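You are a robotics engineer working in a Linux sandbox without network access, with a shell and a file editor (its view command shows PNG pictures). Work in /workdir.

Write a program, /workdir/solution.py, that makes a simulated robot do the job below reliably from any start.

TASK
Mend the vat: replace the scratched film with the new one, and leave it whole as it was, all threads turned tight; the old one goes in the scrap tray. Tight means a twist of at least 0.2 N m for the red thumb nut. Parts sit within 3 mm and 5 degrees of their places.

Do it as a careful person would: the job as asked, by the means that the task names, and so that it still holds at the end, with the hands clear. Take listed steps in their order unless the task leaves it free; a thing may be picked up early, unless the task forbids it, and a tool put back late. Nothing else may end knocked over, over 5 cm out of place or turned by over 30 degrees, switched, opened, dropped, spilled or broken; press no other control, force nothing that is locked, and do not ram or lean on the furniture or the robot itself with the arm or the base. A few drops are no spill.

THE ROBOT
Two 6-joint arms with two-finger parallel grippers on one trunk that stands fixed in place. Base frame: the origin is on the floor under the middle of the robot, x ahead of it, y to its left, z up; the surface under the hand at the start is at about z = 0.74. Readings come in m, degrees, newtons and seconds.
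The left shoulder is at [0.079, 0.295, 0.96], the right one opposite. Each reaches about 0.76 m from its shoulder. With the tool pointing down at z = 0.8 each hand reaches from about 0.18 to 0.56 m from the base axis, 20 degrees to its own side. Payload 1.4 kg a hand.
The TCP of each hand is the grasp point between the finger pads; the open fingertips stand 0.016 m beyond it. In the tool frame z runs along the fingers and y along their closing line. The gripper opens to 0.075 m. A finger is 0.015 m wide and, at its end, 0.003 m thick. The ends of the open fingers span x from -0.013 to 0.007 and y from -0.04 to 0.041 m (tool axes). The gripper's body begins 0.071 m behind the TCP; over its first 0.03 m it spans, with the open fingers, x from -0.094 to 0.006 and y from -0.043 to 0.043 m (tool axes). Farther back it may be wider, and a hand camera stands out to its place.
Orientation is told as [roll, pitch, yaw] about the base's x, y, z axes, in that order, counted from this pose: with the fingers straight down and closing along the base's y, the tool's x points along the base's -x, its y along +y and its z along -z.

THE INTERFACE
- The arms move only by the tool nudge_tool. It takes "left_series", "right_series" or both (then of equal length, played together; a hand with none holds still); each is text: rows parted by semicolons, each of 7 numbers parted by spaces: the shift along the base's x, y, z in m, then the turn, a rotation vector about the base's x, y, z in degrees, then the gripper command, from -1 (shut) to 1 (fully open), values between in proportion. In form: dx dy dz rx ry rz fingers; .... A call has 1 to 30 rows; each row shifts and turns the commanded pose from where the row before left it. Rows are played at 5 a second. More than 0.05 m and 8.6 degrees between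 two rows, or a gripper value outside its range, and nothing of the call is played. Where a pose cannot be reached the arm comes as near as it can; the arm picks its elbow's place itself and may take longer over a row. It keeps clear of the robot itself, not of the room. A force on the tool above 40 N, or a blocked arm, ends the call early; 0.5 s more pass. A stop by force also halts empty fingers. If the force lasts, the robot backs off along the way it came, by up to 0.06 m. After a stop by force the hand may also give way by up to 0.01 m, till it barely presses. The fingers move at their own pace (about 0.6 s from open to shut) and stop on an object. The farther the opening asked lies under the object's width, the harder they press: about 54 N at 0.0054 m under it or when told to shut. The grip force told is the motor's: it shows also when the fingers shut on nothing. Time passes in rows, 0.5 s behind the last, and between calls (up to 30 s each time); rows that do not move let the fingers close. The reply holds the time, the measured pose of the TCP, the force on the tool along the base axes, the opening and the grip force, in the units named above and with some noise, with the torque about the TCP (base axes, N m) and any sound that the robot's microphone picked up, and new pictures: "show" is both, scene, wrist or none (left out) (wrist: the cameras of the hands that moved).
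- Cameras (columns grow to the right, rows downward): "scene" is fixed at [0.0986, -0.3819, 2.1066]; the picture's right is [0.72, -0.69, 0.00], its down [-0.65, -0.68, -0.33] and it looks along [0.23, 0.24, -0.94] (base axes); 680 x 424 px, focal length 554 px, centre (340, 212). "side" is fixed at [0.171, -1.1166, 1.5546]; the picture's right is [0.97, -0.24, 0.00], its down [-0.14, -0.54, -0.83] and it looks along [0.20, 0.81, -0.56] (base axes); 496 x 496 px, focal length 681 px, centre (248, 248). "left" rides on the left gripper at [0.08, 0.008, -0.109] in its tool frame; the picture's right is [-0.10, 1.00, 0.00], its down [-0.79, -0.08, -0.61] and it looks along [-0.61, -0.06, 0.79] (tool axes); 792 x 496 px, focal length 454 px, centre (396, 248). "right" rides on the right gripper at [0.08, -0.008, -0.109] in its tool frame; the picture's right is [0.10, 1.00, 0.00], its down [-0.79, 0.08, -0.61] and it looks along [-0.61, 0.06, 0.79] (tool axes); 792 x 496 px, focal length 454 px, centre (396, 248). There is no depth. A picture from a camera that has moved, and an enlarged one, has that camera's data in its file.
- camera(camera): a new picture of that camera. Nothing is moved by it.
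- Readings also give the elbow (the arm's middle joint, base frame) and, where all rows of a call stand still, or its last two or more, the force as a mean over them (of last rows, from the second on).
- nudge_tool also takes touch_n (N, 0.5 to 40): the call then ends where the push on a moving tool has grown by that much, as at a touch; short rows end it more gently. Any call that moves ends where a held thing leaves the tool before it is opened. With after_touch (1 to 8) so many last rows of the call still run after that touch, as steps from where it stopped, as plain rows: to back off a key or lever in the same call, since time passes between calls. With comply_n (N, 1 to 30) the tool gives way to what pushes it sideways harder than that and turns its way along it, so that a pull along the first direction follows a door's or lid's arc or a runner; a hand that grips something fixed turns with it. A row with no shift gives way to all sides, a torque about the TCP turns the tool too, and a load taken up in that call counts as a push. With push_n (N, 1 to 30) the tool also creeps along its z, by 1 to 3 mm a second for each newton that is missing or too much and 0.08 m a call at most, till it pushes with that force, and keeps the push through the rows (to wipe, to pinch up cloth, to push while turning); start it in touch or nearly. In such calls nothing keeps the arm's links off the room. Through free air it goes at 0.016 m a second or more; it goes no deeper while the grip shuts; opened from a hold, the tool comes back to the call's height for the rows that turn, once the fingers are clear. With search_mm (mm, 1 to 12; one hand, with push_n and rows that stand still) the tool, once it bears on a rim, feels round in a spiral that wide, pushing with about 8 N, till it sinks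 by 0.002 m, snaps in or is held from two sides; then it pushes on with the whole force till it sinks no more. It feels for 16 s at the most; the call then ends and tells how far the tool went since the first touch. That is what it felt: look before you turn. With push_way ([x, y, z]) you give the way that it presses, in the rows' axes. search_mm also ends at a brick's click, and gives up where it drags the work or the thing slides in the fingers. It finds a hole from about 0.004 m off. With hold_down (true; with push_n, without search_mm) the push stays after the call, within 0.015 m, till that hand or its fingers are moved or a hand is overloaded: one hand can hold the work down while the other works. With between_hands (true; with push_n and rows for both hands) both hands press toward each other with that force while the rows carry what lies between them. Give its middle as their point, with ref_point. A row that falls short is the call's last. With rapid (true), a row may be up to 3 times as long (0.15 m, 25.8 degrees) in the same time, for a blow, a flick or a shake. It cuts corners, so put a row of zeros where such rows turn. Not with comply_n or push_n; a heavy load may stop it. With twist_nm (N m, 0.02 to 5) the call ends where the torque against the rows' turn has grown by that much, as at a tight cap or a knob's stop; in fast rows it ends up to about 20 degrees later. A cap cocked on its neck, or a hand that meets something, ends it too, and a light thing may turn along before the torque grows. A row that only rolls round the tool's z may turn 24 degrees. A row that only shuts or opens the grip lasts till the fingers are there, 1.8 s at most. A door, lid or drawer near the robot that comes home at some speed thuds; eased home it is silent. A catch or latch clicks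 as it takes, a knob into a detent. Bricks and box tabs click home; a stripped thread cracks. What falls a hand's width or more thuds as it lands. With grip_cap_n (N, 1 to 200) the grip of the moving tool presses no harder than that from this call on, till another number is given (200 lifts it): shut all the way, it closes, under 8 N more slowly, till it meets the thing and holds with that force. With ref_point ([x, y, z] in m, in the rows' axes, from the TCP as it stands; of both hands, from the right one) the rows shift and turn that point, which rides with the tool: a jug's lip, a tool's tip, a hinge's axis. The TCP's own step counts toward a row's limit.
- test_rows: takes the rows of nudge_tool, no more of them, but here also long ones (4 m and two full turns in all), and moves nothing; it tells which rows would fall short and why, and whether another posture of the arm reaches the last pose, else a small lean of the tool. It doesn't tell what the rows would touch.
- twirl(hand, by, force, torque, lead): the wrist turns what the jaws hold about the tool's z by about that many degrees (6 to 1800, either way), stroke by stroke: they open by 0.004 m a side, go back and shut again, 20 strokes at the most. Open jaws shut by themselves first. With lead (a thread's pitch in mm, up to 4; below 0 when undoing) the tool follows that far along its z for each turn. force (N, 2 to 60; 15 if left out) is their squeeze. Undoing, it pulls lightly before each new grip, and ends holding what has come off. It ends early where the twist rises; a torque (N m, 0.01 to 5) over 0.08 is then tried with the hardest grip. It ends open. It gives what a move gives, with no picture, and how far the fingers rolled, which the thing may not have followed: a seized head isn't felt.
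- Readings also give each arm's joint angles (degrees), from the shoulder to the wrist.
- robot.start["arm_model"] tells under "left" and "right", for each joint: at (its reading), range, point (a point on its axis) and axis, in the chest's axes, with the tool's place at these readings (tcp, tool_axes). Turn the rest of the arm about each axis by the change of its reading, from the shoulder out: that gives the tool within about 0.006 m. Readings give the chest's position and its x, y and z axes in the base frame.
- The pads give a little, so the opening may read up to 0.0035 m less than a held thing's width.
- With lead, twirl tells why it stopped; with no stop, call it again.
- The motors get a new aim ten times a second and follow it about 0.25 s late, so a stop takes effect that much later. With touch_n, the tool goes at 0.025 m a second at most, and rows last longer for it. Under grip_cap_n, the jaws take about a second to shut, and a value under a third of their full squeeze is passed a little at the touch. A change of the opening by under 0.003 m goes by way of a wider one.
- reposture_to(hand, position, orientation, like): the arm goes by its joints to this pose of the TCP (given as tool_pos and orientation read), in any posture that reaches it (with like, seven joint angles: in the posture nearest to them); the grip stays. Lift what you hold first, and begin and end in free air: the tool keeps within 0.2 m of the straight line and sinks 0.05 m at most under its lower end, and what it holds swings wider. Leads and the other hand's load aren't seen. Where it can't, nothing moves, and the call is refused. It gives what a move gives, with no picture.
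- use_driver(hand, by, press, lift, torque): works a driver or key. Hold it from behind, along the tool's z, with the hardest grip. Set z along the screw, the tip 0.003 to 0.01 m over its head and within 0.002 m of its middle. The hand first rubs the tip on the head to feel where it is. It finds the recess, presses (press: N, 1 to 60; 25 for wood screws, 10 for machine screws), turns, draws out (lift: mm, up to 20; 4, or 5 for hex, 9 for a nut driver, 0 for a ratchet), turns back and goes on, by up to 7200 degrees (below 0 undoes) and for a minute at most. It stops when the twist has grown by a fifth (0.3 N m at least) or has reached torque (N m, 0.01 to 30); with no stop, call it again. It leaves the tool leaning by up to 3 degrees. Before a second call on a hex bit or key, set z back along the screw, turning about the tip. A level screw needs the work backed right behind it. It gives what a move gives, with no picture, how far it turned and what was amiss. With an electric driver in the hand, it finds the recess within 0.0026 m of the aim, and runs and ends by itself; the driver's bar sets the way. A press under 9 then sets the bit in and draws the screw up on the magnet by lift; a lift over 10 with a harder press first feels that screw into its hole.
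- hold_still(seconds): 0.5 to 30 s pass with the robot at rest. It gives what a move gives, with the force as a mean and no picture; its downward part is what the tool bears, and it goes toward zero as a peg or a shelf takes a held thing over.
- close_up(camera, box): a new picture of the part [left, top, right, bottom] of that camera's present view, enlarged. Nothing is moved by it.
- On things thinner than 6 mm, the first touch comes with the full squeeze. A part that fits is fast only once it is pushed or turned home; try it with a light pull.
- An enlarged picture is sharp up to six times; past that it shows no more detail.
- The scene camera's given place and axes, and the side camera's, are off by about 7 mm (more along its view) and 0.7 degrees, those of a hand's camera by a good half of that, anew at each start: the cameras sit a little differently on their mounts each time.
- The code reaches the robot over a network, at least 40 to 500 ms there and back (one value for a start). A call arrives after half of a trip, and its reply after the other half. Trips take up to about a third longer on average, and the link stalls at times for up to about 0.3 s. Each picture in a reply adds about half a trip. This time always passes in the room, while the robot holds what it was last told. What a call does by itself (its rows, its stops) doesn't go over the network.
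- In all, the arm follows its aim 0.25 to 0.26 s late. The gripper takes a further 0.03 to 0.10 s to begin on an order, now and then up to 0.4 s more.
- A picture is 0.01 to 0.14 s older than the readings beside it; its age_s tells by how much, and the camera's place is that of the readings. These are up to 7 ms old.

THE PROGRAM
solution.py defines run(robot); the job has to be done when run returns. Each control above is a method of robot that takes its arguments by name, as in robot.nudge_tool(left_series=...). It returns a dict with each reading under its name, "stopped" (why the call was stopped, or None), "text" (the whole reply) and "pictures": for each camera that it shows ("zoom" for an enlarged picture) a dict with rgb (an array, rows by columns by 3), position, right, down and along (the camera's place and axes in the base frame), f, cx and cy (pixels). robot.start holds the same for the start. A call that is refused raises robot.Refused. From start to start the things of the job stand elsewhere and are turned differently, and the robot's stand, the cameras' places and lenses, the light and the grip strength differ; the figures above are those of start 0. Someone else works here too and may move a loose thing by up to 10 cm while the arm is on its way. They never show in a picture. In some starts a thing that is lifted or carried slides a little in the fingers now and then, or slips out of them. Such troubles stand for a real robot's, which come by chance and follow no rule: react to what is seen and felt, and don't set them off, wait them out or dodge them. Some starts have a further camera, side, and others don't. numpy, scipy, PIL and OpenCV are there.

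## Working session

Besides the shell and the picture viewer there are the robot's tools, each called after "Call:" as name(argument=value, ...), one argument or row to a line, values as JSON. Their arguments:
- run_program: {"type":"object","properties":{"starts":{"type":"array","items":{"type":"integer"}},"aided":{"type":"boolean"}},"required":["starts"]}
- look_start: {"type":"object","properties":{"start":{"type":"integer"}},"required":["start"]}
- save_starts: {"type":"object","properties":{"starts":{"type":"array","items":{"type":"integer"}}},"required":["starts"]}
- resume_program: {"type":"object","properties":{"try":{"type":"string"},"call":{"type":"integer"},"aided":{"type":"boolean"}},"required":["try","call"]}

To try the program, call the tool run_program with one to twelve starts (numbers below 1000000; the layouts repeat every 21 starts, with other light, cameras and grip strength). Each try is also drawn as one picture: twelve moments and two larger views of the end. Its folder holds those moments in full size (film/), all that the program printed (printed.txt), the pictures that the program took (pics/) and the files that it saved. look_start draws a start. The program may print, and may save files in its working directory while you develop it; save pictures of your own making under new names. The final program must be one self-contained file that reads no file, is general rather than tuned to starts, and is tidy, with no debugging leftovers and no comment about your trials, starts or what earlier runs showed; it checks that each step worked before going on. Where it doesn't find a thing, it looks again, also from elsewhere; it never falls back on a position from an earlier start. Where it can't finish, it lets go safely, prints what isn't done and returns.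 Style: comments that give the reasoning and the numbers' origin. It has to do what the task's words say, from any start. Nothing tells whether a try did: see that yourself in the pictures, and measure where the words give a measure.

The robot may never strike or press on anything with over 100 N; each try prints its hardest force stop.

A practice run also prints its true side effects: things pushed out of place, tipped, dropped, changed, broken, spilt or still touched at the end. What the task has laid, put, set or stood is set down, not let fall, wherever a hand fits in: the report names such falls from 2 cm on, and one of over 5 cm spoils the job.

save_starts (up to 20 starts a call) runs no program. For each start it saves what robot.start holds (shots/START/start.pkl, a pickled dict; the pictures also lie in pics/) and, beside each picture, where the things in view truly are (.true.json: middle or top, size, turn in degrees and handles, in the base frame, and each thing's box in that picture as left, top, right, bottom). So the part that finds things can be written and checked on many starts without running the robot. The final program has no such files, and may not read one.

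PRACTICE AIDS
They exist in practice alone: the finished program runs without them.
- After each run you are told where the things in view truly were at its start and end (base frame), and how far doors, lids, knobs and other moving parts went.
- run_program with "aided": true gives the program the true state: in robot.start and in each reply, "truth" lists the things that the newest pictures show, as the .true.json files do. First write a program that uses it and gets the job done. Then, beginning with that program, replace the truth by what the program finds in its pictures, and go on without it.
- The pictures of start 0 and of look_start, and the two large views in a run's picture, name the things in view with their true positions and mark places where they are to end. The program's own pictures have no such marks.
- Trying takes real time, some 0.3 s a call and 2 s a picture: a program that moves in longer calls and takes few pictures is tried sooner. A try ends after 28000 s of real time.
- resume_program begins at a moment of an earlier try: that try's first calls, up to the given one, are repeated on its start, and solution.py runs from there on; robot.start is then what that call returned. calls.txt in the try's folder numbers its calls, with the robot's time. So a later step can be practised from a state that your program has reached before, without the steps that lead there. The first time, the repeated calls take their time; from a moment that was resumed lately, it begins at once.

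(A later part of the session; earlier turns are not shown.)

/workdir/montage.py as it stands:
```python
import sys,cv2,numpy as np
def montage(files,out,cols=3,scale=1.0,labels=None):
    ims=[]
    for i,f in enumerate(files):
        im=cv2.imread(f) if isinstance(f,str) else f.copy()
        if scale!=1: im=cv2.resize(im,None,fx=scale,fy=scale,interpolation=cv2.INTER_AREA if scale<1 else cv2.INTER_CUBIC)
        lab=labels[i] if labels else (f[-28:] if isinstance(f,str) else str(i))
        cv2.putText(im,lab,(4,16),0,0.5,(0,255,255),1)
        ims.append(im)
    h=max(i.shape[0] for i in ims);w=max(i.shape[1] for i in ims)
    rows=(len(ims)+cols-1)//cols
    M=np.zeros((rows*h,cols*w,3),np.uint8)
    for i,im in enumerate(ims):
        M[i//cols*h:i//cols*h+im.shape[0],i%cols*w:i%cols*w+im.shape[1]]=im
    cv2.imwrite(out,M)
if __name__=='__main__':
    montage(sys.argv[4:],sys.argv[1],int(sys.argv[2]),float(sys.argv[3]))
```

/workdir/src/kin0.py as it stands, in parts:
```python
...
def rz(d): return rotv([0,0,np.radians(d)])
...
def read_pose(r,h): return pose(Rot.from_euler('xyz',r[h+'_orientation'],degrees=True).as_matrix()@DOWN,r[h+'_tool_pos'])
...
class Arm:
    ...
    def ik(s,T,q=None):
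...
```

```bash
cd /workdir; D=$(ls -d runs/* | tail -1); ls $D $D/pics | tr '\n' ' '; cut -c1-150 $D/printed.txt | sed 's/  */ /g; s/ o 0.07.*//'
```

```text
runs/004_start8: calls.txt film film.png log.pkl pics printed.txt solution.py  runs/004_start8/pics: 000_left.json 000_left.png 000_right.json 000_right.png 000_scene.json 000_scene.png 000_side.json 000_side.png 002_zoom.json 002_zoom.png 003_left.json 003_left.png 004_left.json 004_left.png 006_left.json 006_left.png 007_left.json 007_left.png 008_zoom.json 008_zoom.png 009_zoom.json 009_zoom.png 010_zoom.json 010_zoom.png 014_left.json 014_left.png 016_left.json 016_left.png 019_left.json 019_left.png 021_left.json 021_left.png 024_left.json 024_left.png 026_left.json 026_left.png 029_left.json 029_left.png 031_left.json 031_left.png 034_left.json 034_left.png 036_left.json 036_left.png 039_left.json 039_left.png 041_left.json 041_left.png 131_left.json 131_left.png 134_left.json 134_left.png 138_left.json 138_left.png 142_left.json 142_left.png 145_left.json 145_left.png 148_left.json 148_left.png 152_left.json 152_left.png 155_left.json 155_left.png 159_left.json 159_left.png 162_left.json 162_left.png 1 r t 3.0 p [ 0.2687 -0.3987 0.9582] err [-1.3 1.3 -1.8] [-0.2 0.2 -0.1] F [-0.2, 0.2, 0.1] [0.05, 0.0, 0.02]
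3 l t 4.8 p [0.3006 0.3003 0.9497] err [ 0.6 0.3 -0.3] [0.1 0.2 0.3] F [-0.2, -1.2, 0.0] [0.01, -0.05, -0.01]
4 l t 7.8 p [0.4398 0.0883 0.8631] err [-0.2 2.3 3.1] [-0. -0.2 -0.1] F [-1.1, 0.2, 0.3] [0.0, -0.01, 0.03]
5 l t 9.6 p [0.44 0.0884 0.8631] err [0. 2.4 3.1] [-0. -0.2 -0.1] F [-0.7, 0.0, 0.4] [0.01, 0.02, 0.0] o 0.038 0.2 
6 l t 11.4 p [0.4401 0.0883 0.8631] err [0.1 2.3 3.1] [-0. -0.2 -0.1] F [0.3, 0.2, -0.3] [0.01, -0.01, 0.02] o 0.0 43.6 
10 l t 13.8 p [0.4401 0.0882 0.8631] err [0.1 2.2 3.1] [-0. -0.2 -0.1] F [0.1, 0.3, -0.2] [0.0, -0.01, 0.03]
11 l t 15.0 p [0.4691 0.0858 0.8628] err [-0.9 -0.2 2.8] [ 0. -0.1 0.1] F [1.7, 0.0, 0.6] [-0.02, -0.01, -0.01]
12 l t 16.6 p [0.4406 0.0877 0.8573] err [ 0.6 1.7 -2.7] [ 0.2 0.3 -0.1] F [0.8, -0.4, -0.4] [-0.01, -0.04, -0.02]
13 l t 17.7 p [0.4106 0.0865 0.8577] err [ 0.6 0.5 -2.3] [ 0.1 0.1 -0.2] F [1.6, -0.6, -0.2] [-0.01, 0.0, -0.02]
14 l t 19.3 p [0.4377 0.0858 0.8618] err [-2.3 -0.2 1.8] [ 0. -0.1 0.2] F [-0.9, 1.6, -1.0] [0.04, -0.01, 0.01]
15 l t 20.5 p [0.4389 0.1165 0.8578] err [-1.1 0.5 -2.2] [0.2 0.3 0.3] F [1.2, -0.8, 0.2] [0.01, -0.02, 0.01]
16 l t 22.1 p [0.4389 0.0879 0.8606] err [-1.1 1.9 0.6] [ 0. -0.1 -0.1] F [-0.8, 0.7, 0.3] [0.01, -0.01, 0.01]
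17 l t 23.3 p [0.4392 0.0568 0.862 ] err [-0.8 0.8 2. ] [-0. -0.2 -0.2] F [-1.4, 0.6, -0.5] [0.01, -0.04, -0.05]
18 l t 24.9 p [0.4394 0.0851 0.8582] err [-0.6 -0.9 -1.8] [0.2 0.4 0.2] F [1.0, -0.5, 0.6] [-0.04, -0.01, 0.03]
19 l t 26.2 p [0.4383 0.085 0.8857] err [-1.7 -1. -4.3] [0.3 0.5 0.1] F [0.4, 0.0, -0.8] [0.0, 0.01, -0.01]
20 l t 28.0 p [0.4402 0.0846 0.8638] err [ 0.2 -1.4 3.8] [-0.2 -0.5 0.2] F [-0.6, -0.2, 0.2] [0.02, 0.02, 0.02]
21 l t 29.2 p [0.4392 0.0848 0.8411] err [-0.8 -1.2 1.1] [-0. -0.2 0.1] F [0.2, -0.3, 0.4] [-0.01, -0.02, 0.01]
22 l t 30.8 p [0.4375 0.0861 0.8534] err [-2.5 0.1 -6.6] [0.3 0.6 0.1] F [0.1, 2.0, -0.8] [-0.03, 0.02, 0.02]
23 l t 32.2 p [0.4398 0.0862 0.8612] err [-0.2 0.2 1.2] [-0.3 -0.3 0. ] F [-1.2, 0.4, -0.2] [-0.01, -0.04, -0.02]
24 l t 33.7 p [0.4395 0.086 0.8581] err [-0.5 0. -1.9] [0.4 0.1 0.2] F [1.0, -0.9, 0.1] [-0.01, 0.03, -0.02]
25 l t 35.1 p [0.44 0.0863 0.858 ] err [ 0. 0.3 -2. ] [0.4 0. 0.2] F [0.7, -0.5, 0.3] [0.02, -0.03, 0.01]
26 l t 36.7 p [0.44 0.0868 0.8614] err [0. 0.8 1.4] [-0.5 -0.4 -0.3] F [-0.6, 0.0, 0.2] [0.02, 0.0, -0.04]
27 l t 38.1 p [0.4417 0.085 0.8653] err [ 1.7 -1. 5.3] [ 0. -0.8 -0. ] F [1.6, -0.3, 0.3] [-0.01, -0.01, 0.02]
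28 l t 39.7 p [0.4367 0.0878 0.8543] err [-3.3 1.8 -5.7] [ 0.1 1.1 -0.1] F [-0.1, 0.2, -0.7] [0.0, 0.03, -0.06]
29 l t 41.1 p [0.4407 0.0853 0.8577] err [ 0.7 -0.7 -2.3] [-0.3 0.3 -0.4] F [1.1, 0.1, -0.3] [0.0, 0.02, 0.0]
30 l t 42.6 p [0.4388 0.0859 0.8606] err [-1.2 -0.1 0.6] [ 0.3 -0. 0.1] F [-0.5, 0.8, 0.0] [0.03, 0.03, 0.0]
31 l t 44.0 p [0.4386 0.0855 0.8569] err [-1.4 -0.5 -3.1] [ 0.4 0.5 -0.3] F [0.6, -1.6, 0.2] [0.0, 0.03, 0.02]
32 l t 45.6 p [0.4395 0.0871 0.8607] err [-0.5 1.1 0.7] [ 0.1 -0.1 0.4] F [-0.8, 0.1, -0.6] [0.0, 0.02, -0.01]
33 l t 47.0 p [0.4401 0.0866 0.8612] err [0.1 0.6 1.2] [-0. -0.4 0.3] F [-1.6, 0.8, -0.8] [0.0, 0.0, -0.01]
34 l t 48.6 p [0.4389 0.0853 0.8576] err [-1.1 -0.7 -2.4] [ 0.1 0.2 -0.4] F [1.5, 0.1, -0.1] [0.0, 0.01, 0.0]
35 l t 49.8 p [0.4392 0.0857 0.8577] err [-1.8 -0.3 -2.3] [ 0.1 0.2 -0.3] F [-1.2, 0.3, -0.4] [0.0, 0.0, 0.02]
36 l t 50.9 p [0.4402 0.0856 0.8585] err [-1.8 -0.4 -1.5] [ 0.1 0. -0.3] F [-0.4, 1.5, 0.2] [0.01, 0.03, 0.0]
37 l t 52.1 p [0.4417 0.0848 0.8606] err [-1.3 -1.2 0.6] [ 0. -0.1 -0.3] F [-0.8, -0.8, 0.7] [-0.02, 0.0, 0.01]
38 l t 53.2 p [0.4427 0.0848 0.8609] err [-1.3 -1.2 0.9] [-0. -0.2 -0.2] F [-0.1, -0.6, 0.1] [0.0, 0.02, -0.03]
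39 l t 54.4 p [0.4444 0.085 0.8612] err [-0.6 -1. 1.2] [-0.1 -0.3 -0.1] F [-0.4, 1.1, -0.3] [0.0, 0.0, 0.0]
40 l t 55.6 p [0.4459 0.0848 0.8618] err [-0.1 -1.2 1.8] [-0.1 -0.3 -0.1] F [-0.4, 0.8, -0.5] [0.02, -0.01, -0.01]
41 l t 56.7 p [0.4449 0.0851 0.8609] err [-0.1 -0.9 0.9] [-0. -0.2 -0.1] F [0.3, -0.1, 0.2] [0.01, 0.01, 0.0]
42 l t 57.9 p [0.4446 0.0852 0.8607] err [ 0.6 -0.8 0.7] [-0. -0.2 -0.1] F [0.4, -0.6, 0.7] [-0.01, -0.01, 0.0]
43 l t 59.1 p [0.442 0.0863 0.8575] err [-1. 0.3 -2.5] [ 0.2 0.3 -0.1] F [0.1, 0.3, -0.3] [0.01, 0.03, 0.01]
44 l t 60.2 p [0.4412 0.0863 0.8571] err [-0.8 0.3 -2.9] [ 0.2 0.3 -0.1] F [0.4, 0.1, -0.8] [0.02, 0.01, 0.0]
45 l t 61.4 p [0.4401 0.0869 0.8576] err [-0.9 0.9 -2.4] [ 0.2 0.3 -0.1] F [1.3, -1.4, -0.8] [0.0, 0.0, -0.03]
46 l t 62.6 p [0.4394 0.0871 0.8572] err [-0.6 1.1 -2.8] [ 0.2 0.4 -0.1] F [1.0, 0.1, 0.7] [-0.02, 0.03, 0.0]
47 l t 63.7 p [0.4387 0.0871 0.8567] err [-0.3 1.1 -3.3] [ 0.2 0.3 -0.2] F [0.9, -0.4, -0.2] [-0.01, 0.0, 0.0]
48 l t 64.9 p [0.437 0.0874 0.8572] err [-1. 1.4 -2.8] [ 0.2 0.3 -0.2] F [0.5, 0.1, -0.2] [0.01, 0.02, 0.01]
49 l t 66.0 p [0.437 0.0874 0.8572] err [ 0. 1.4 -2.8] [ 0.2 0.3 -0.2] F [2.4, -0.5, -0.4] [0.02, -0.01, 0.03]
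50 l t 67.2 p [0.4353 0.0876 0.8567] err [-0.7 1.6 -3.3] [ 0.2 0.3 -0.2] F [1.0, -0.5, 0.1] [0.02, 0.01, -0.01]
51 l t 68.4 p [0.4348 0.0877 0.8572] err [-0.2 1.7 -2.8] [ 0.2 0.3 -0.2] F [0.8, -1.5, 0.5] [-0.02, 0.01, 0.0]
52 l t 69.5 p [0.4345 0.0879 0.8567] err [ 0.5 1.9 -3.3] [ 0.2 0.3 -0.2] F [0.9, 0.1, 0.9] [0.0, 0.06, -0.02]
53 l t 70.7 p [0.4345 0.0878 0.8568] err [-0.5 1.8 -3.2] [ 0.2 0.3 -0.2] F [0.8, 0.2, -0.6] [0.0, -0.02, 0.03]
54 l t 71.9 p [0.4345 0.0878 0.8569] err [-1.5 1.8 -3.1] [ 0.2 0.3 -0.2] F [-0.5, 0.4, -1.1] [0.0, 0.03, 0.0]
55 l t 73.0 p [0.4352 0.0878 0.8572] err [-1.8 1.8 -2.8] [ 0.1 0.2 -0.2] F [-1.2, 0.6, 0.3] [0.04, 0.03, -0.01]
56 l t 74.2 p [0.4372 0.0871 0.8594] err [-0.8 1.1 -0.6] [ 0. -0.1 -0.2] F [-0.8, 1.2, 0.1] [-0.01, -0.01, 0.01]
57 l t 75.4 p [0.4386 0.0866 0.8605] err [-0.4 0.6 0.5] [-0. -0.3 -0.1] F [-1.1, 1.1, -0.5] [-0.02, -0.03, -0.03]
58 l t 76.5 p [0.4392 0.0858 0.862 ] err [-0.8 -0.2 2. ] [-0.1 -0.3 -0.2] F [0.9, -0.2, 0.5] [0.01, 0.02, -0.04]
59 l t 77.7 p [0.4397 0.0871 0.8616] err [-0.3 0.1 1.6] [-0.1 -0.3 -0. ] F [-1.2, 0.8, -0.2] [0.02, -0.01, 0.01]
60 l t 78.8 p [0.4399 0.0875 0.8616] err [-0.1 -0.5 1.6] [-0.1 -0.3 -0. ] F [-0.4, -0.7, -0.8] [-0.04, -0.01, 0.04]
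61 l t 80.0 p [0.44 0.0876 0.8616] err [ 0. -1.4 1.6] [-0.1 -0.3 -0. ] F [-0.7, 1.0, -0.2] [-0.03, 0.01, 0.0]
62 l t 81.2 p [0.4404 0.0884 0.8617] err [ 0.4 -1.6 1.7] [-0.1 -0.3 -0. ] F [-0.4, 0.0, 0.0] [0.01, 0.02, 0.0]
63 l t 82.3 p [0.44 0.0894 0.8607] err [ 0. -1.6 0.7] [-0. -0.2 -0. ] F [0.7, -0.6, -0.6] [0.02, 0.02, -0.03]
64 l t 83.5 p [0.4398 0.0907 0.8603] err [-0.2 -1.3 0.3] [ 0. -0.1 0.1] F [-0.5, -1.0, -1.0] [-0.02, 0.01, -0.02]
65 l t 84.7 p [0.4398 0.0908 0.8603] err [-0.2 -0.2 0.3] [ 0. -0.1 0.1] F [-0.2, -1.0, 0.5] [0.0, 0.01, 0.0]
66 l t 85.8 p [0.4397 0.0904 0.8603] err [-0.3 0.4 0.3] [ 0. -0.1 0. ] F [0.1, 0.2, 0.6] [-0.03, 0.0, -0.01]
67 l t 87.0 p [0.4398 0.0894 0.8609] err [-0.2 0.4 0.9] [ 0. -0.1 0. ] F [-1.3, 1.6, 0.1] [0.02, -0.02, 0.02]
68 l t 88.2 p [0.4398 0.0889 0.8609] err [-0.2 0.9 0.9] [-0. -0.2 -0.1] F [0.1, 0.2, -0.9] [0.02, 0.0, -0.03]
69 l t 89.3 p [0.4405 0.0877 0.8616] err [0.5 0.7 1.6] [-0.1 -0.3 -0.1] F [-2.0, 1.2, -1.2] [0.04, -0.03, -0.04]
70 l t 90.5 p [0.4404 0.0875 0.8614] err [0.4 1.5 1.4] [-0.1 -0.3 -0.1] F [-2.3, 1.4, -0.9] [0.01, -0.01, -0.01]
71 l t 91.6 p [0.4399 0.0861 0.8616] err [-0.1 1.1 1.6] [-0.1 -0.3 -0.2] F [-0.3, 0.9, 0.1] [0.02, -0.02, 0.01]
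72 l t 92.8 p [0.4406 0.085 0.8612] err [0.6 1. 1.2] [-0.1 -0.3 -0.2] F [-0.6, 0.4, -0.4] [0.03, -0.02, -0.02]
73 l t 94.0 p [0.4402 0.0842 0.8608] err [0.2 1.2 0.8] [-0.1 -0.3 -0.2] F [-1.1, 1.1, -0.4] [0.0, 0.01, -0.01]
74 l t 95.1 p [0.4407 0.0828 0.8612] err [0.7 0.8 1.2] [-0.1 -0.3 -0.2] F [-0.6, 0.5, -0.1] [-0.04, -0.06, 0.02]
75 l t 96.3 p [0.4405 0.0822 0.8613] err [0.5 1.2 1.3] [-0.1 -0.3 -0.2] F [0.2, 1.7, -0.8] [0.02, 0.0, -0.01]
76 l t 97.5 p [0.4409 0.0814 0.8617] err [0.9 1.4 1.7] [-0. -0.2 -0.1] F [-0.5, -0.2, -0.6] [0.0, -0.04, 0.03]
77 l t 98.8 p [0.4404 0.0821 0.8608] err [0.4 1.1 0.8] [-0. -0.2 -0.1] F [0.1, 0.4, 0.5] [-0.02, 0.0, 0.03]
78 l t 100.0 p [0.4404 0.0821 0.8608] err [0.4 0.1 0.8] [-0. -0.2 -0.1] F [0.3, -0.7, 0.9] [-0.01, -0.01, -0.04]
79 l t 101.1 p [0.4403 0.083 0.8599] err [ 0.3 0. -0.1] [ 0. -0.1 0. ] F [0.5, -0.5, 0.1] [-0.02, 0.0, -0.04]
80 l t 102.3 p [0.4392 0.0842 0.8587] err [-0.8 0.2 -1.3] [ 0.2 0.2 -0. ] F [1.1, -0.2, 1.0] [0.03, 0.03, -0.01]
81 l t 103.5 p [0.4392 0.0842 0.8587] err [-0.8 -0.8 -1.3] [ 0.2 0.2 -0. ] F [1.7, 0.1, -0.1] [0.0, 0.01, -0.03]
82 l t 104.6 p [0.4385 0.0855 0.8578] err [-1.5 -0.5 -2.2] [0.2 0.3 0.1] F [0.4, 0.9, -0.4] [0.0, 0.05, 0.04]
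83 l t 105.8 p [0.4385 0.0855 0.8578] err [-1.5 -0.5 -3.2] [0.2 0.3 0.1] F [0.2, -0.8, 0.2] [0.02, -0.02, 0.01]
84 l t 106.9 p [0.4386 0.0854 0.858 ] err [-1.4 -0.6 -4. ] [ 0.2 0.3 -0. ] F [-0.1, -0.6, 0.3] [-0.01, -0.01, -0.01]
85 l t 108.1 p [0.4386 0.0854 0.858 ] err [-1.4 -0.6 -5. ] [0.2 0.3 0.1] F [0.1, 0.7, -0.6] [0.01, 0.01, -0.03]
86 l t 109.2 p [0.4379 0.0856 0.8596] err [-2.1 -0.4 -4.4] [ 0.2 0.3 -0. ] F [0.1, -0.2, -1.1] [-0.01, -0.03, 0.02]
87 l t 110.4 p [0.4382 0.0861 0.8604] err [-1.8 0.1 -4.6] [ 0.2 0.4 -0. ] F [0.4, 0.4, -1.5] [0.02, -0.04, -0.02]
88 l t 111.6 p [0.4388 0.0857 0.8622] err [-1.2 -0.3 -3.8] [ 0.1 0.2 -0. ] F [0.1, -0.2, 0.7] [-0.01, 0.02, 0.0]
89 l t 112.7 p [0.4389 0.0858 0.8622] err [-1.1 -0.2 -2.8] [ 0.1 0.2 -0. ] F [1.5, -0.7, 0.7] [0.0, 0.02, 0.02]
90 l t 113.9 p [0.4389 0.0857 0.8621] err [-1.1 -0.3 -1.9] [ 0.1 0.2 -0. ] F [0.6, 0.3, 0.3] [0.03, -0.02, -0.01]
91 l t 115.0 p [0.4391 0.0856 0.8617] err [-0.9 -0.4 -1.3] [ 0.2 0.2 -0. ] F [0.4, -1.1, 0.3] [0.03, 0.03, 0.0]
92 l t 116.2 p [0.4384 0.0858 0.8598] err [-1.6 -0.2 -2.2] [ 0.1 0.2 -0. ] F [0.8, -0.4, 0.1] [0.01, -0.01, 0.0]
93 l t 117.4 p [0.4387 0.0857 0.8595] err [-1.3 -0.3 -1.5] [ 0.2 0.2 -0. ] F [1.1, -0.1, 0.0] [-0.03, 0.0, 0.03]
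94 l t 118.5 p [0.439 0.0857 0.8592] err [-1. -0.3 -0.8] [0.1 0. 0. ] F [1.0, 0.1, 0.3] [-0.01, 0.01, 0.0]
95 l t 119.7 p [0.4394 0.0856 0.8588] err [-0.6 -0.4 -0.2] [0.1 0. 0.1] F [0.3, -1.1, 1.2] [0.04, 0.04, 0.01]
96 l t 120.9 p [0.4395 0.0855 0.8589] err [-0.5 -0.5 0.9] [ 0. -0.1 0. ] F [-0.2, 0.3, -0.4] [0.02, 0.02, -0.01]
97 l t 122.0 p [0.4398 0.0849 0.8584] err [-0.2 -1.1 1.4] [-0. -0.2 -0. ] F [0.5, -0.7, 0.7] [-0.01, 0.01, -0.01]
98 l t 123.2 p [0.4393 0.0852 0.8573] err [-0.7 -0.8 1.3] [ 0. -0.1 0. ] F [-0.2, 1.0, -0.1] [-0.02, 0.04, -0.01]
99 l t 124.4 p [0.4397 0.0855 0.8568] err [-0.3 -0.5 1.8] [-0. -0.2 -0. ] F [0.7, 0.0, 0.0] [0.04, 0.0, 0.0]
100 l t 125.5 p [0.4397 0.0854 0.8562] err [-0.3 -0.6 2.2] [-0. -0.2 -0. ] F [-0.1, 0.4, 0.6] [-0.02, 0.0, 0.03]
101 l t 126.7 p [0.4398 0.0853 0.8562] err [-0.2 -0.7 1.2] [-0. -0.2 -0. ] F [-1.1, 0.5, 0.2] [0.03, 0.05, 0.04]
102 l t 127.9 p [0.4398 0.0853 0.8563] err [-0.2 -0.7 0.3] [-0. -0.2 -0. ] F [-0.5, 0.9, -0.1] [-0.02, 0.0, -0.01]
103 l t 129.0 p [0.4397 0.0854 0.8563] err [-0.3 -0.6 -0.7] [-0. -0.2 -0. ] F [-0.6, -0.3, -0.4] [-0.01, -0.02, 0.01]
104 l t 130.3 p [0.44 0.0853 0.8572] err [ 0. -0.7 -0.8] [ 0. -0.1 0. ] F [-0.6, -0.5, 0.5] [-0.01, -0.03, 0.0]
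105 l t 131.4 p [0.4398 0.0853 0.8584] err [-0.2 -0.7 -0.6] [ 0. -0.1 0. ] F [-0.4, 0.0, 0.5] [0.01, -0.02, 0.01]
106 l t 132.6 p [0.4399 0.0852 0.8584] err [-0.1 -0.8 -1.6] [ 0. -0.1 0. ] F [-1.6, 0.8, -0.1] [-0.01, 0.0, 0.01]
109 l t 136.5 p [0.449 0.1188 0.8697] err [-1. -1.2 -0.3] [ 0.2 -0.1 -0. ] F [-0.9, -0.2, 0.3] [0.0, 0.01, -0.03]
112 l t 140.4 p [0.4686 0.1591 0.8671] err [-1.4 -0.9 -2.9] [0.1 0.3 0.1] F [1.2, 0.0, 0.2] [-0.01, -0.01, 0.01]
115 l t 144.3 p [0.4998 0.1513 0.8672] err [-0.2 1.3 -2.8] [0.1 0.5 0.3] F [1.9, -0.9, -0.1] [0.0, -0.03, 0.02]
118 l t 152.1 p [0.4655 0.0625 0.8623] err [-4.5 2.5 -7.7] [ 0.6 1.2 -0. ] F [-1.9, 1.3, -1.3] [-0.01, 0.02, -0.02]
121 l t 156.3 p [0.4196 0.0789 0.8318] err [-0.4 -1.1 1.8] [-0.5 -0. 0.2] F [0.3, -0.9, 0.2] [-0.01, 0.02, 0.0]
124 l t 160.0 p [0.3887 0.0691 0.8016] err [-1.3 -0.9 1.6] [-0.2 0.1 -0. ] F [0.4, 0.2, 0.1] [-0.03, -0.02, 0.04]
127 l t 164.5 p [0.3795 0.0688 0.801 ] err [-0.5 -1.2 1. ] [ 0.1 -0.4 -0.1] F [0.8, 0.4, 0.9] [0.01, 0.0, 0.05]
130 l t 169.4 p [0.2893 0.334 0.8615] err [-0.7 1. 1.5] [ 0.3 -0.4 0.2] F [0.3, -0.3, 1.1] [0.0, 0.0, -0.03]
133 l t 172.6 p [0.29 0.3338 0.8005] err [0. 0.8 0.5] [ 0.4 -0.5 0.1] F [0.4, -0.2, 1.0] [0.04, 0.03, 0.03]
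136 l t 178.5 p [0.2888 0.3796 0.8009] err [-1.2 -0.4 0.9] [ 0.1 -0.1 0.1] F [1.6, -0.9, -0.3] [0.01, -0.04, 0.0]
```

```bash
cd /workdir; cat > tmp/a.py <<'E'
import sys; sys.path.insert(0,'src')
from kin0 import *
np.set_printoptions(precision=2,suppress=True,linewidth=150)
s=pickle.load(open('shots/8/start.pkl','rb'))
L=Arm(s,'left')
log=pickle.load(open('runs/004_start8/log.pkl','rb'))
E=[];pq=None
for n,name,k,r,c in log:
    if name!='nudge_tool' or n<4 or n>106: continue
    qc,_=L.ik(c['left']); qm,_=L.ik(read_pose(r,'left'))
    E.append(np.degrees(qm-qc))
    if pq is not None and (n in range(11,23) or n in range(35,50)): print(n,np.degrees(qm-qc),np.degrees(qm-pq))
    pq=qm
E=np.array(E);print(E.min(0),E.max(0))
E
python3 tmp/a.py; D=runs/004_start8/pics; python3 montage.py tmp/m1.jpg 3 .85 $D/002_zoom.png $D/003_left.png $D/004_left.png $D/006_left.png $D/007_left.png $D/008_zoom.png $D/009_zoom.png $D/010_zoom.png $D/131_left.png;  python3 montage.py tmp/m2.jpg 3 .85 $D/13[48]_left.png $D/1[456]*_left.png
```

```text
11 [ 0.08 -0.45  0.19  0.18  0.06  0.18] [ -1.2    9.2  -16.78   7.72   0.01  -1.  ]
12 [-0.18  0.49 -0.22  0.08  0.09 -0.28] [ 1.24 -8.1  16.21 -7.68  0.03  1.04]
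13 [-0.08  0.38 -0.09 -0.14  0.01 -0.28] [ 1.78 -7.1  12.39 -5.5  -0.09  1.68]
14 [ 0.15 -0.75  0.91 -0.24  0.07  0.35] [ -1.45   5.86 -11.26   5.18   0.06  -1.05]
15 [ 0.01  0.14  0.3  -0.1   0.11  0.31] [-3.55 -2.41  5.25 -2.42  0.04 -3.45]
16 [-0.12 -0.61  0.94 -0.4   0.07 -0.22] [ 3.27  2.55 -5.22  2.25 -0.04  2.87]
17 [-0.   -0.66  0.72 -0.27  0.07 -0.2 ] [ 3.34  4.11 -7.77  3.52  0.    3.24]
18 [ 0.13  0.51 -0.46  0.37  0.02  0.32] [-3.09 -2.98  6.37 -2.75 -0.05 -2.7 ]
19 [ 0.2   0.43  0.29 -0.15  0.03  0.3 ] [ 0.08 -0.81 -4.8   5.76  0.01 -0.02]
20 [ 0.15 -0.55  0.05  0.    0.04  0.34] [-0.06 -0.26  5.31 -6.12  0.01  0.04]
21 [ 0.19 -0.38  0.4  -0.23  0.06  0.29] [ 0.04  1.12  3.25 -4.09  0.02 -0.06]
22 [ 0.13  0.46  0.78 -0.53  0.04  0.23] [-0.06 -0.1  -2.53  3.55 -0.02 -0.06]
35 [ 0.16  0.05  0.47 -0.24  0.02 -0.14] [-0.07  0.01 -0.04  0.03 -0.    0.03]
36 [ 0.19 -0.24  0.77 -0.47  0.08 -0.11] [-0.02 -0.03 -0.17 -0.02  0.06 -0.02]
37 [ 0.24 -0.26  0.32 -0.13  0.07 -0.06] [ 0.01  0.24 -0.92  0.55 -0.01  0.01]
38 [ 0.23 -0.47  0.6  -0.35  0.06  0.03] [-0.06  0.06 -0.2  -0.01 -0.01  0.04]
39 [ 0.16 -0.51  0.59 -0.44  0.05  0.06] [-0.12  0.22 -0.48  0.12 -0.01 -0.02]
40 [ 0.16 -0.37  0.21 -0.2   0.05  0.06] [-0.06  0.4  -0.87  0.46 -0.   -0.06]
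41 [ 0.13 -0.2   0.12 -0.14  0.06  0.03] [ 0.02 -0.1   0.4  -0.16  0.01  0.02]
42 [ 0.08 -0.02 -0.16 -0.04  0.06 -0.02] [ 0.   -0.09  0.2  -0.11  0.    0.  ]
43 [ 0.06  0.24  0.18 -0.07  0.09 -0.04] [ 0.03 -0.    0.81 -0.24  0.04  0.03]
44 [ 0.05  0.31  0.15 -0.11  0.09 -0.05] [ 0.04 -0.19  0.44 -0.25 -0.    0.04]
45 [-0.01  0.19  0.25 -0.09  0.09 -0.11] [-0.01 -0.38  0.57 -0.19  0.   -0.01]
46 [-0.07  0.35  0.07  0.01  0.03 -0.17] [-0.01 -0.1   0.28 -0.11 -0.07 -0.01]
47 [-0.06  0.37  0.13 -0.15  0.09 -0.26] [ 0.07 -0.24  0.52 -0.36  0.07 -0.03]
48 [-0.05  0.14  0.43 -0.22  0.09 -0.26] [ 0.06 -0.49  0.76 -0.27 -0.    0.06]
49 [-0.11  0.39 -0.02 -0.02  0.09 -0.31] [0. 0. 0. 0. 0. 0.]
[-0.24 -0.76 -0.59 -0.79 -0.45 -0.48] [0.24 0.65 1.01 0.39 0.38 0.35]
```

View /workdir/tmp/m1.jpg

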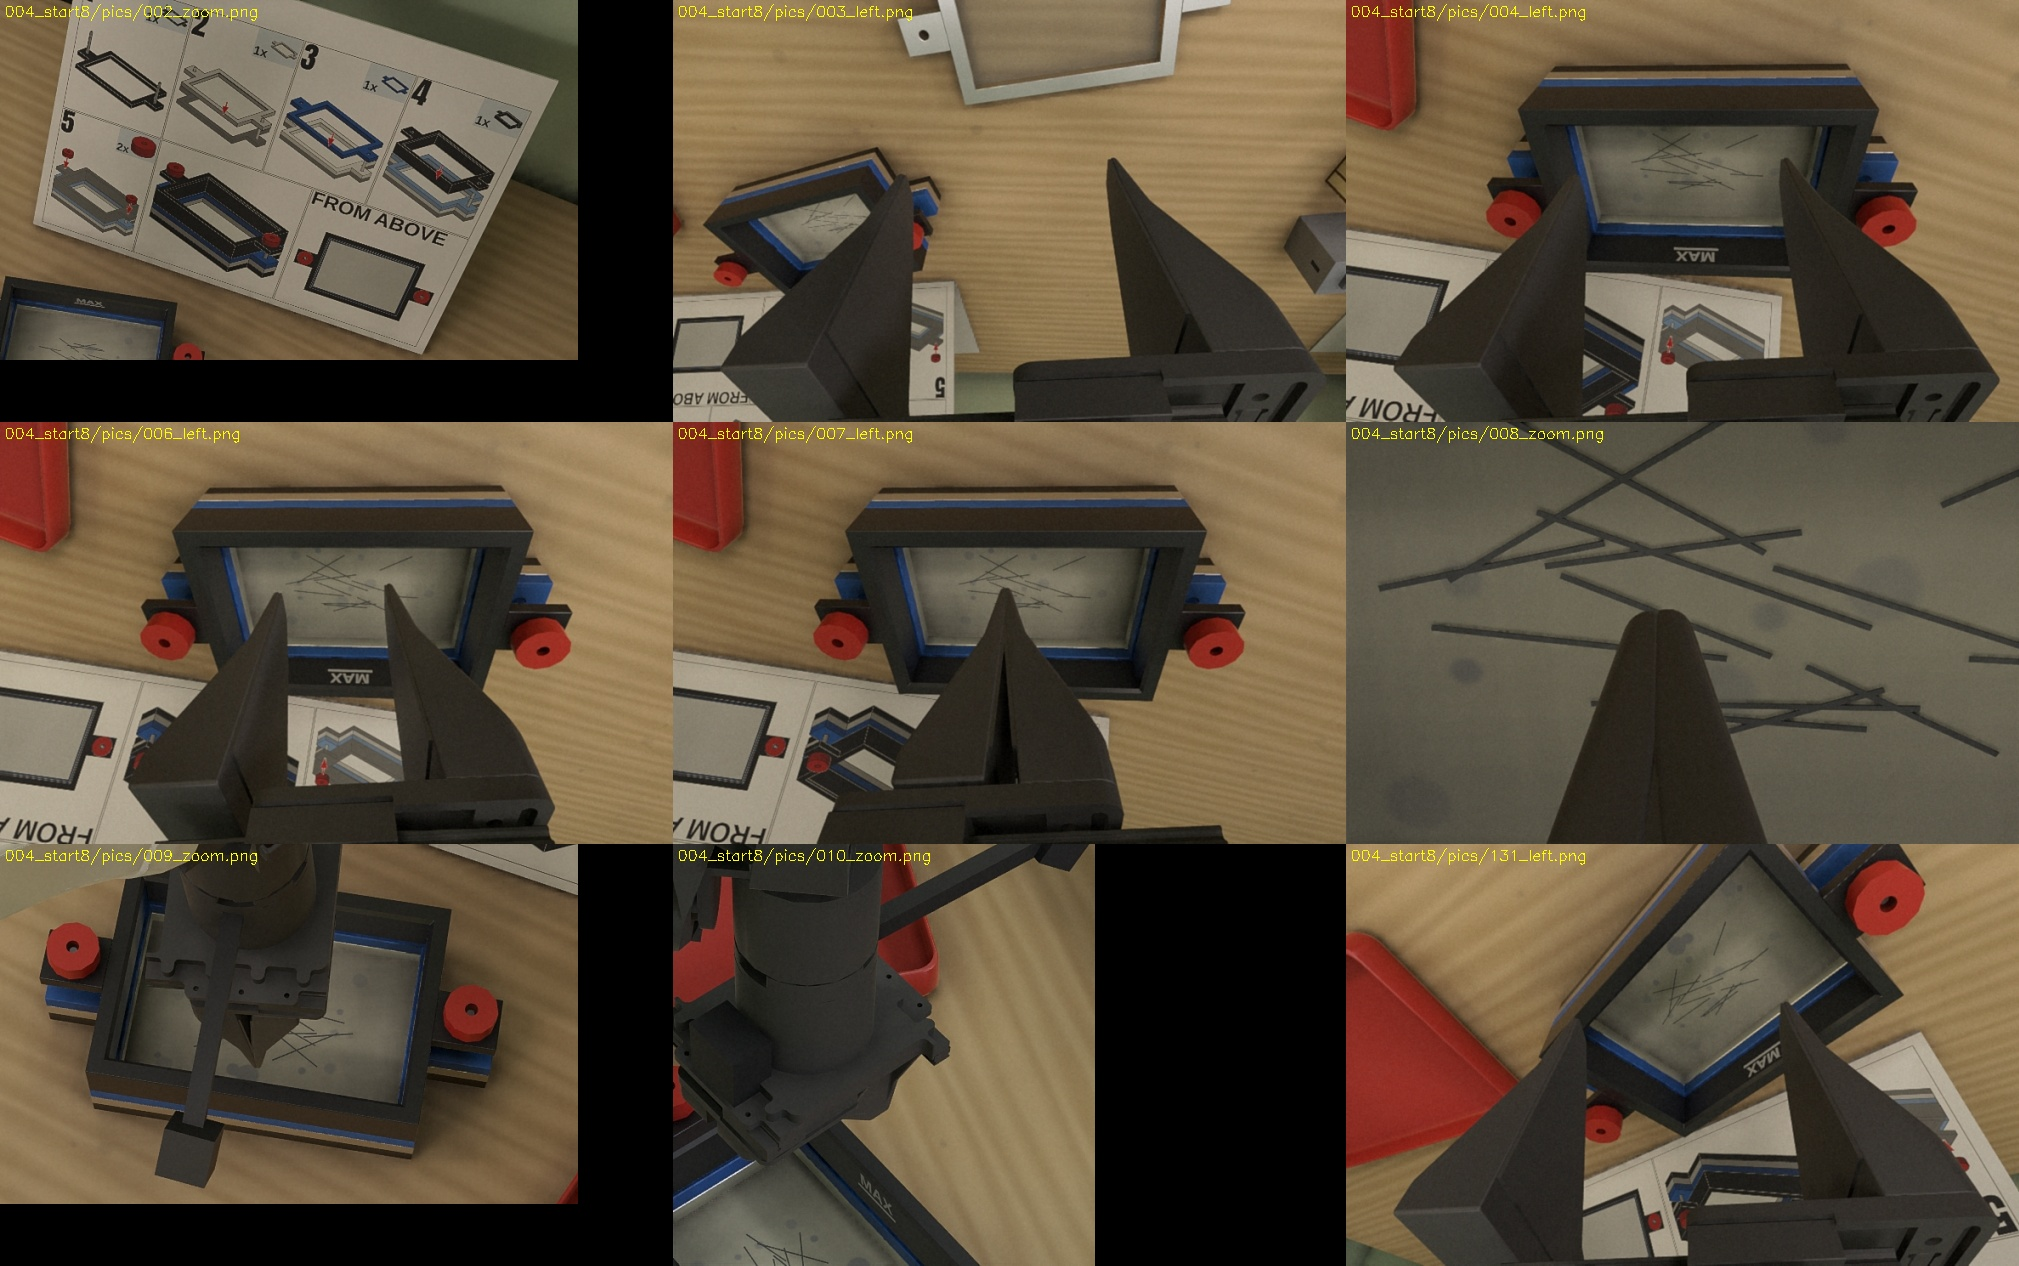

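View /workdir/tmp/m2.jpg

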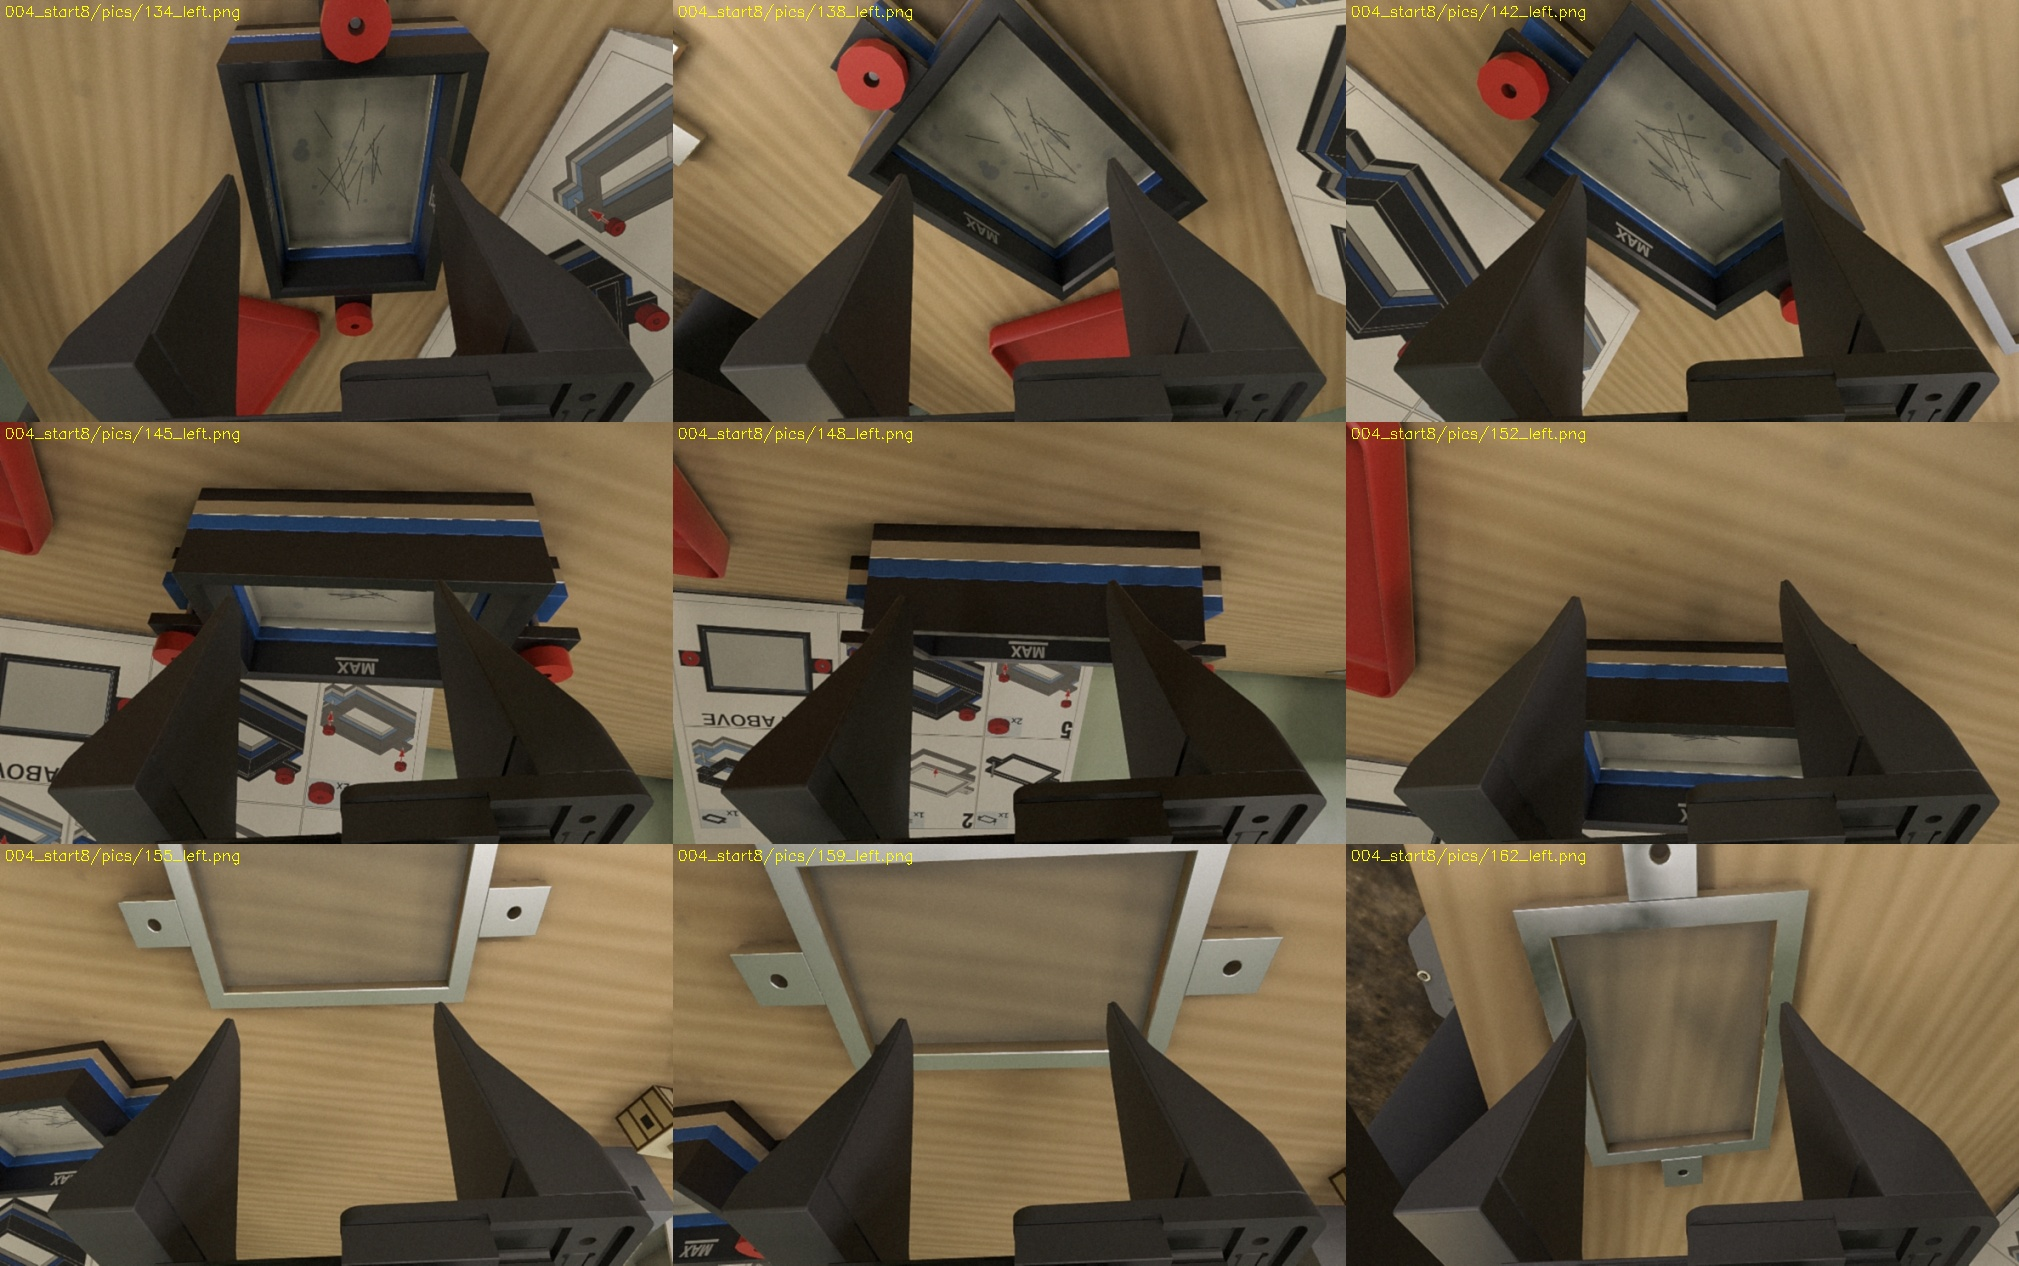

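```bash
cd /workdir; cat > tmp/rect.py <<'E'
import sys,json; sys.path.insert(0,'src')
from kin0 import *
import cv2
def load(f):
    p=json.load(open(f+'.json')); p={k:np.array(v) for k,v in p.items()}; p['rgb']=cv2.imread(f+'.png')[...,::-1].copy(); return p
def back(p,uv,z):
    d=p['along']+p['right']*(uv[0]+.5-p['cx'])/p['f']+p['down']*(uv[1]+.5-p['cy'])/p['f']
    return p['position']+d*(z-p['position'][2])/d[2]
if __name__=='__main__':
    p=load('runs/003_start8/pics/005_zoom')
    im=p['rgb'].astype(float)
    m=cv2.resize(im[...,2].astype(np.float32),None,fx=4,fy=4,interpolation=cv2.INTER_CUBIC)>130
    cs,hi=cv2.findContours(m.astype(np.uint8),cv2.RETR_CCOMP,cv2.CHAIN_APPROX_NONE)
    out=[]
    for c in cs:
        if cv2.contourArea(c)<1000: continue
        P=np.array([back(p,(u+.5)/4-.5,.75)[:2] for u in c[:,0]])*1000
        print(cv2.minAreaRect(P.astype(np.float32)),2*np.sqrt(cv2.contourArea(P.astype(np.float32))/np.pi)); out.append(P)
    P=max(out,key=len); (cx,cy),(w,h),a=cv2.minAreaRect(P.astype(np.float32))
    Q=(P-[cx,cy])@rz(a)[:2,:2]
    print(cv2.approxPolyDP(Q.astype(np.float32),1.5,True)[:,0].round(1))
E
python3 tmp/rect.py
python3 -c "
import cv2
a=cv2.imread('runs/003_start8/pics/003_zoom.png')[280:496,200:440];b=cv2.imread('runs/004_start8/pics/145_left.png')[120:336,520:760];c=cv2.imread('runs/004_start8/pics/138_left.png')[150:366,330:570]
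import numpy as np
m=np.hstack([a,b,c]);m=(255*(m/255.)**.6).astype('uint8')
cv2.imwrite('tmp/m1.jpg',cv2.resize(m,None,fx=2.6,fy=2.6,interpolation=cv2.INTER_CUBIC))"
```

```text
((298.25909423828125, 247.9491424560547), (27.76285171508789, 32.76204299926758), 7.737141132354736) 33.58092032940319
((298.3641662597656, 247.44064331054688), (7.924452781677246, 7.921638011932373), 73.3049087524414) 7.959013508913971
((270.95196533203125, 450.36651611328125), (27.843000411987305, 32.90019607543945), 7.687094211578369) 33.74084480839307
((270.888671875, 450.8750305175781), (8.031349182128906, 7.981013774871826), 71.51551818847656) 7.994787127005489
((284.6279602050781, 349.1766357421875), (119.98468780517578, 171.01747131347656), 7.713233470916748) 161.05471591762452
((284.78466796875, 349.1573791503906), (97.34220123291016, 148.42694091796875), 7.7197113037109375) 135.0713306684556
[[ 59.7  85. ]
 [-59.7  85.2]
 [-59.7 -85.2]
 [ 59.5 -85.1]]
```

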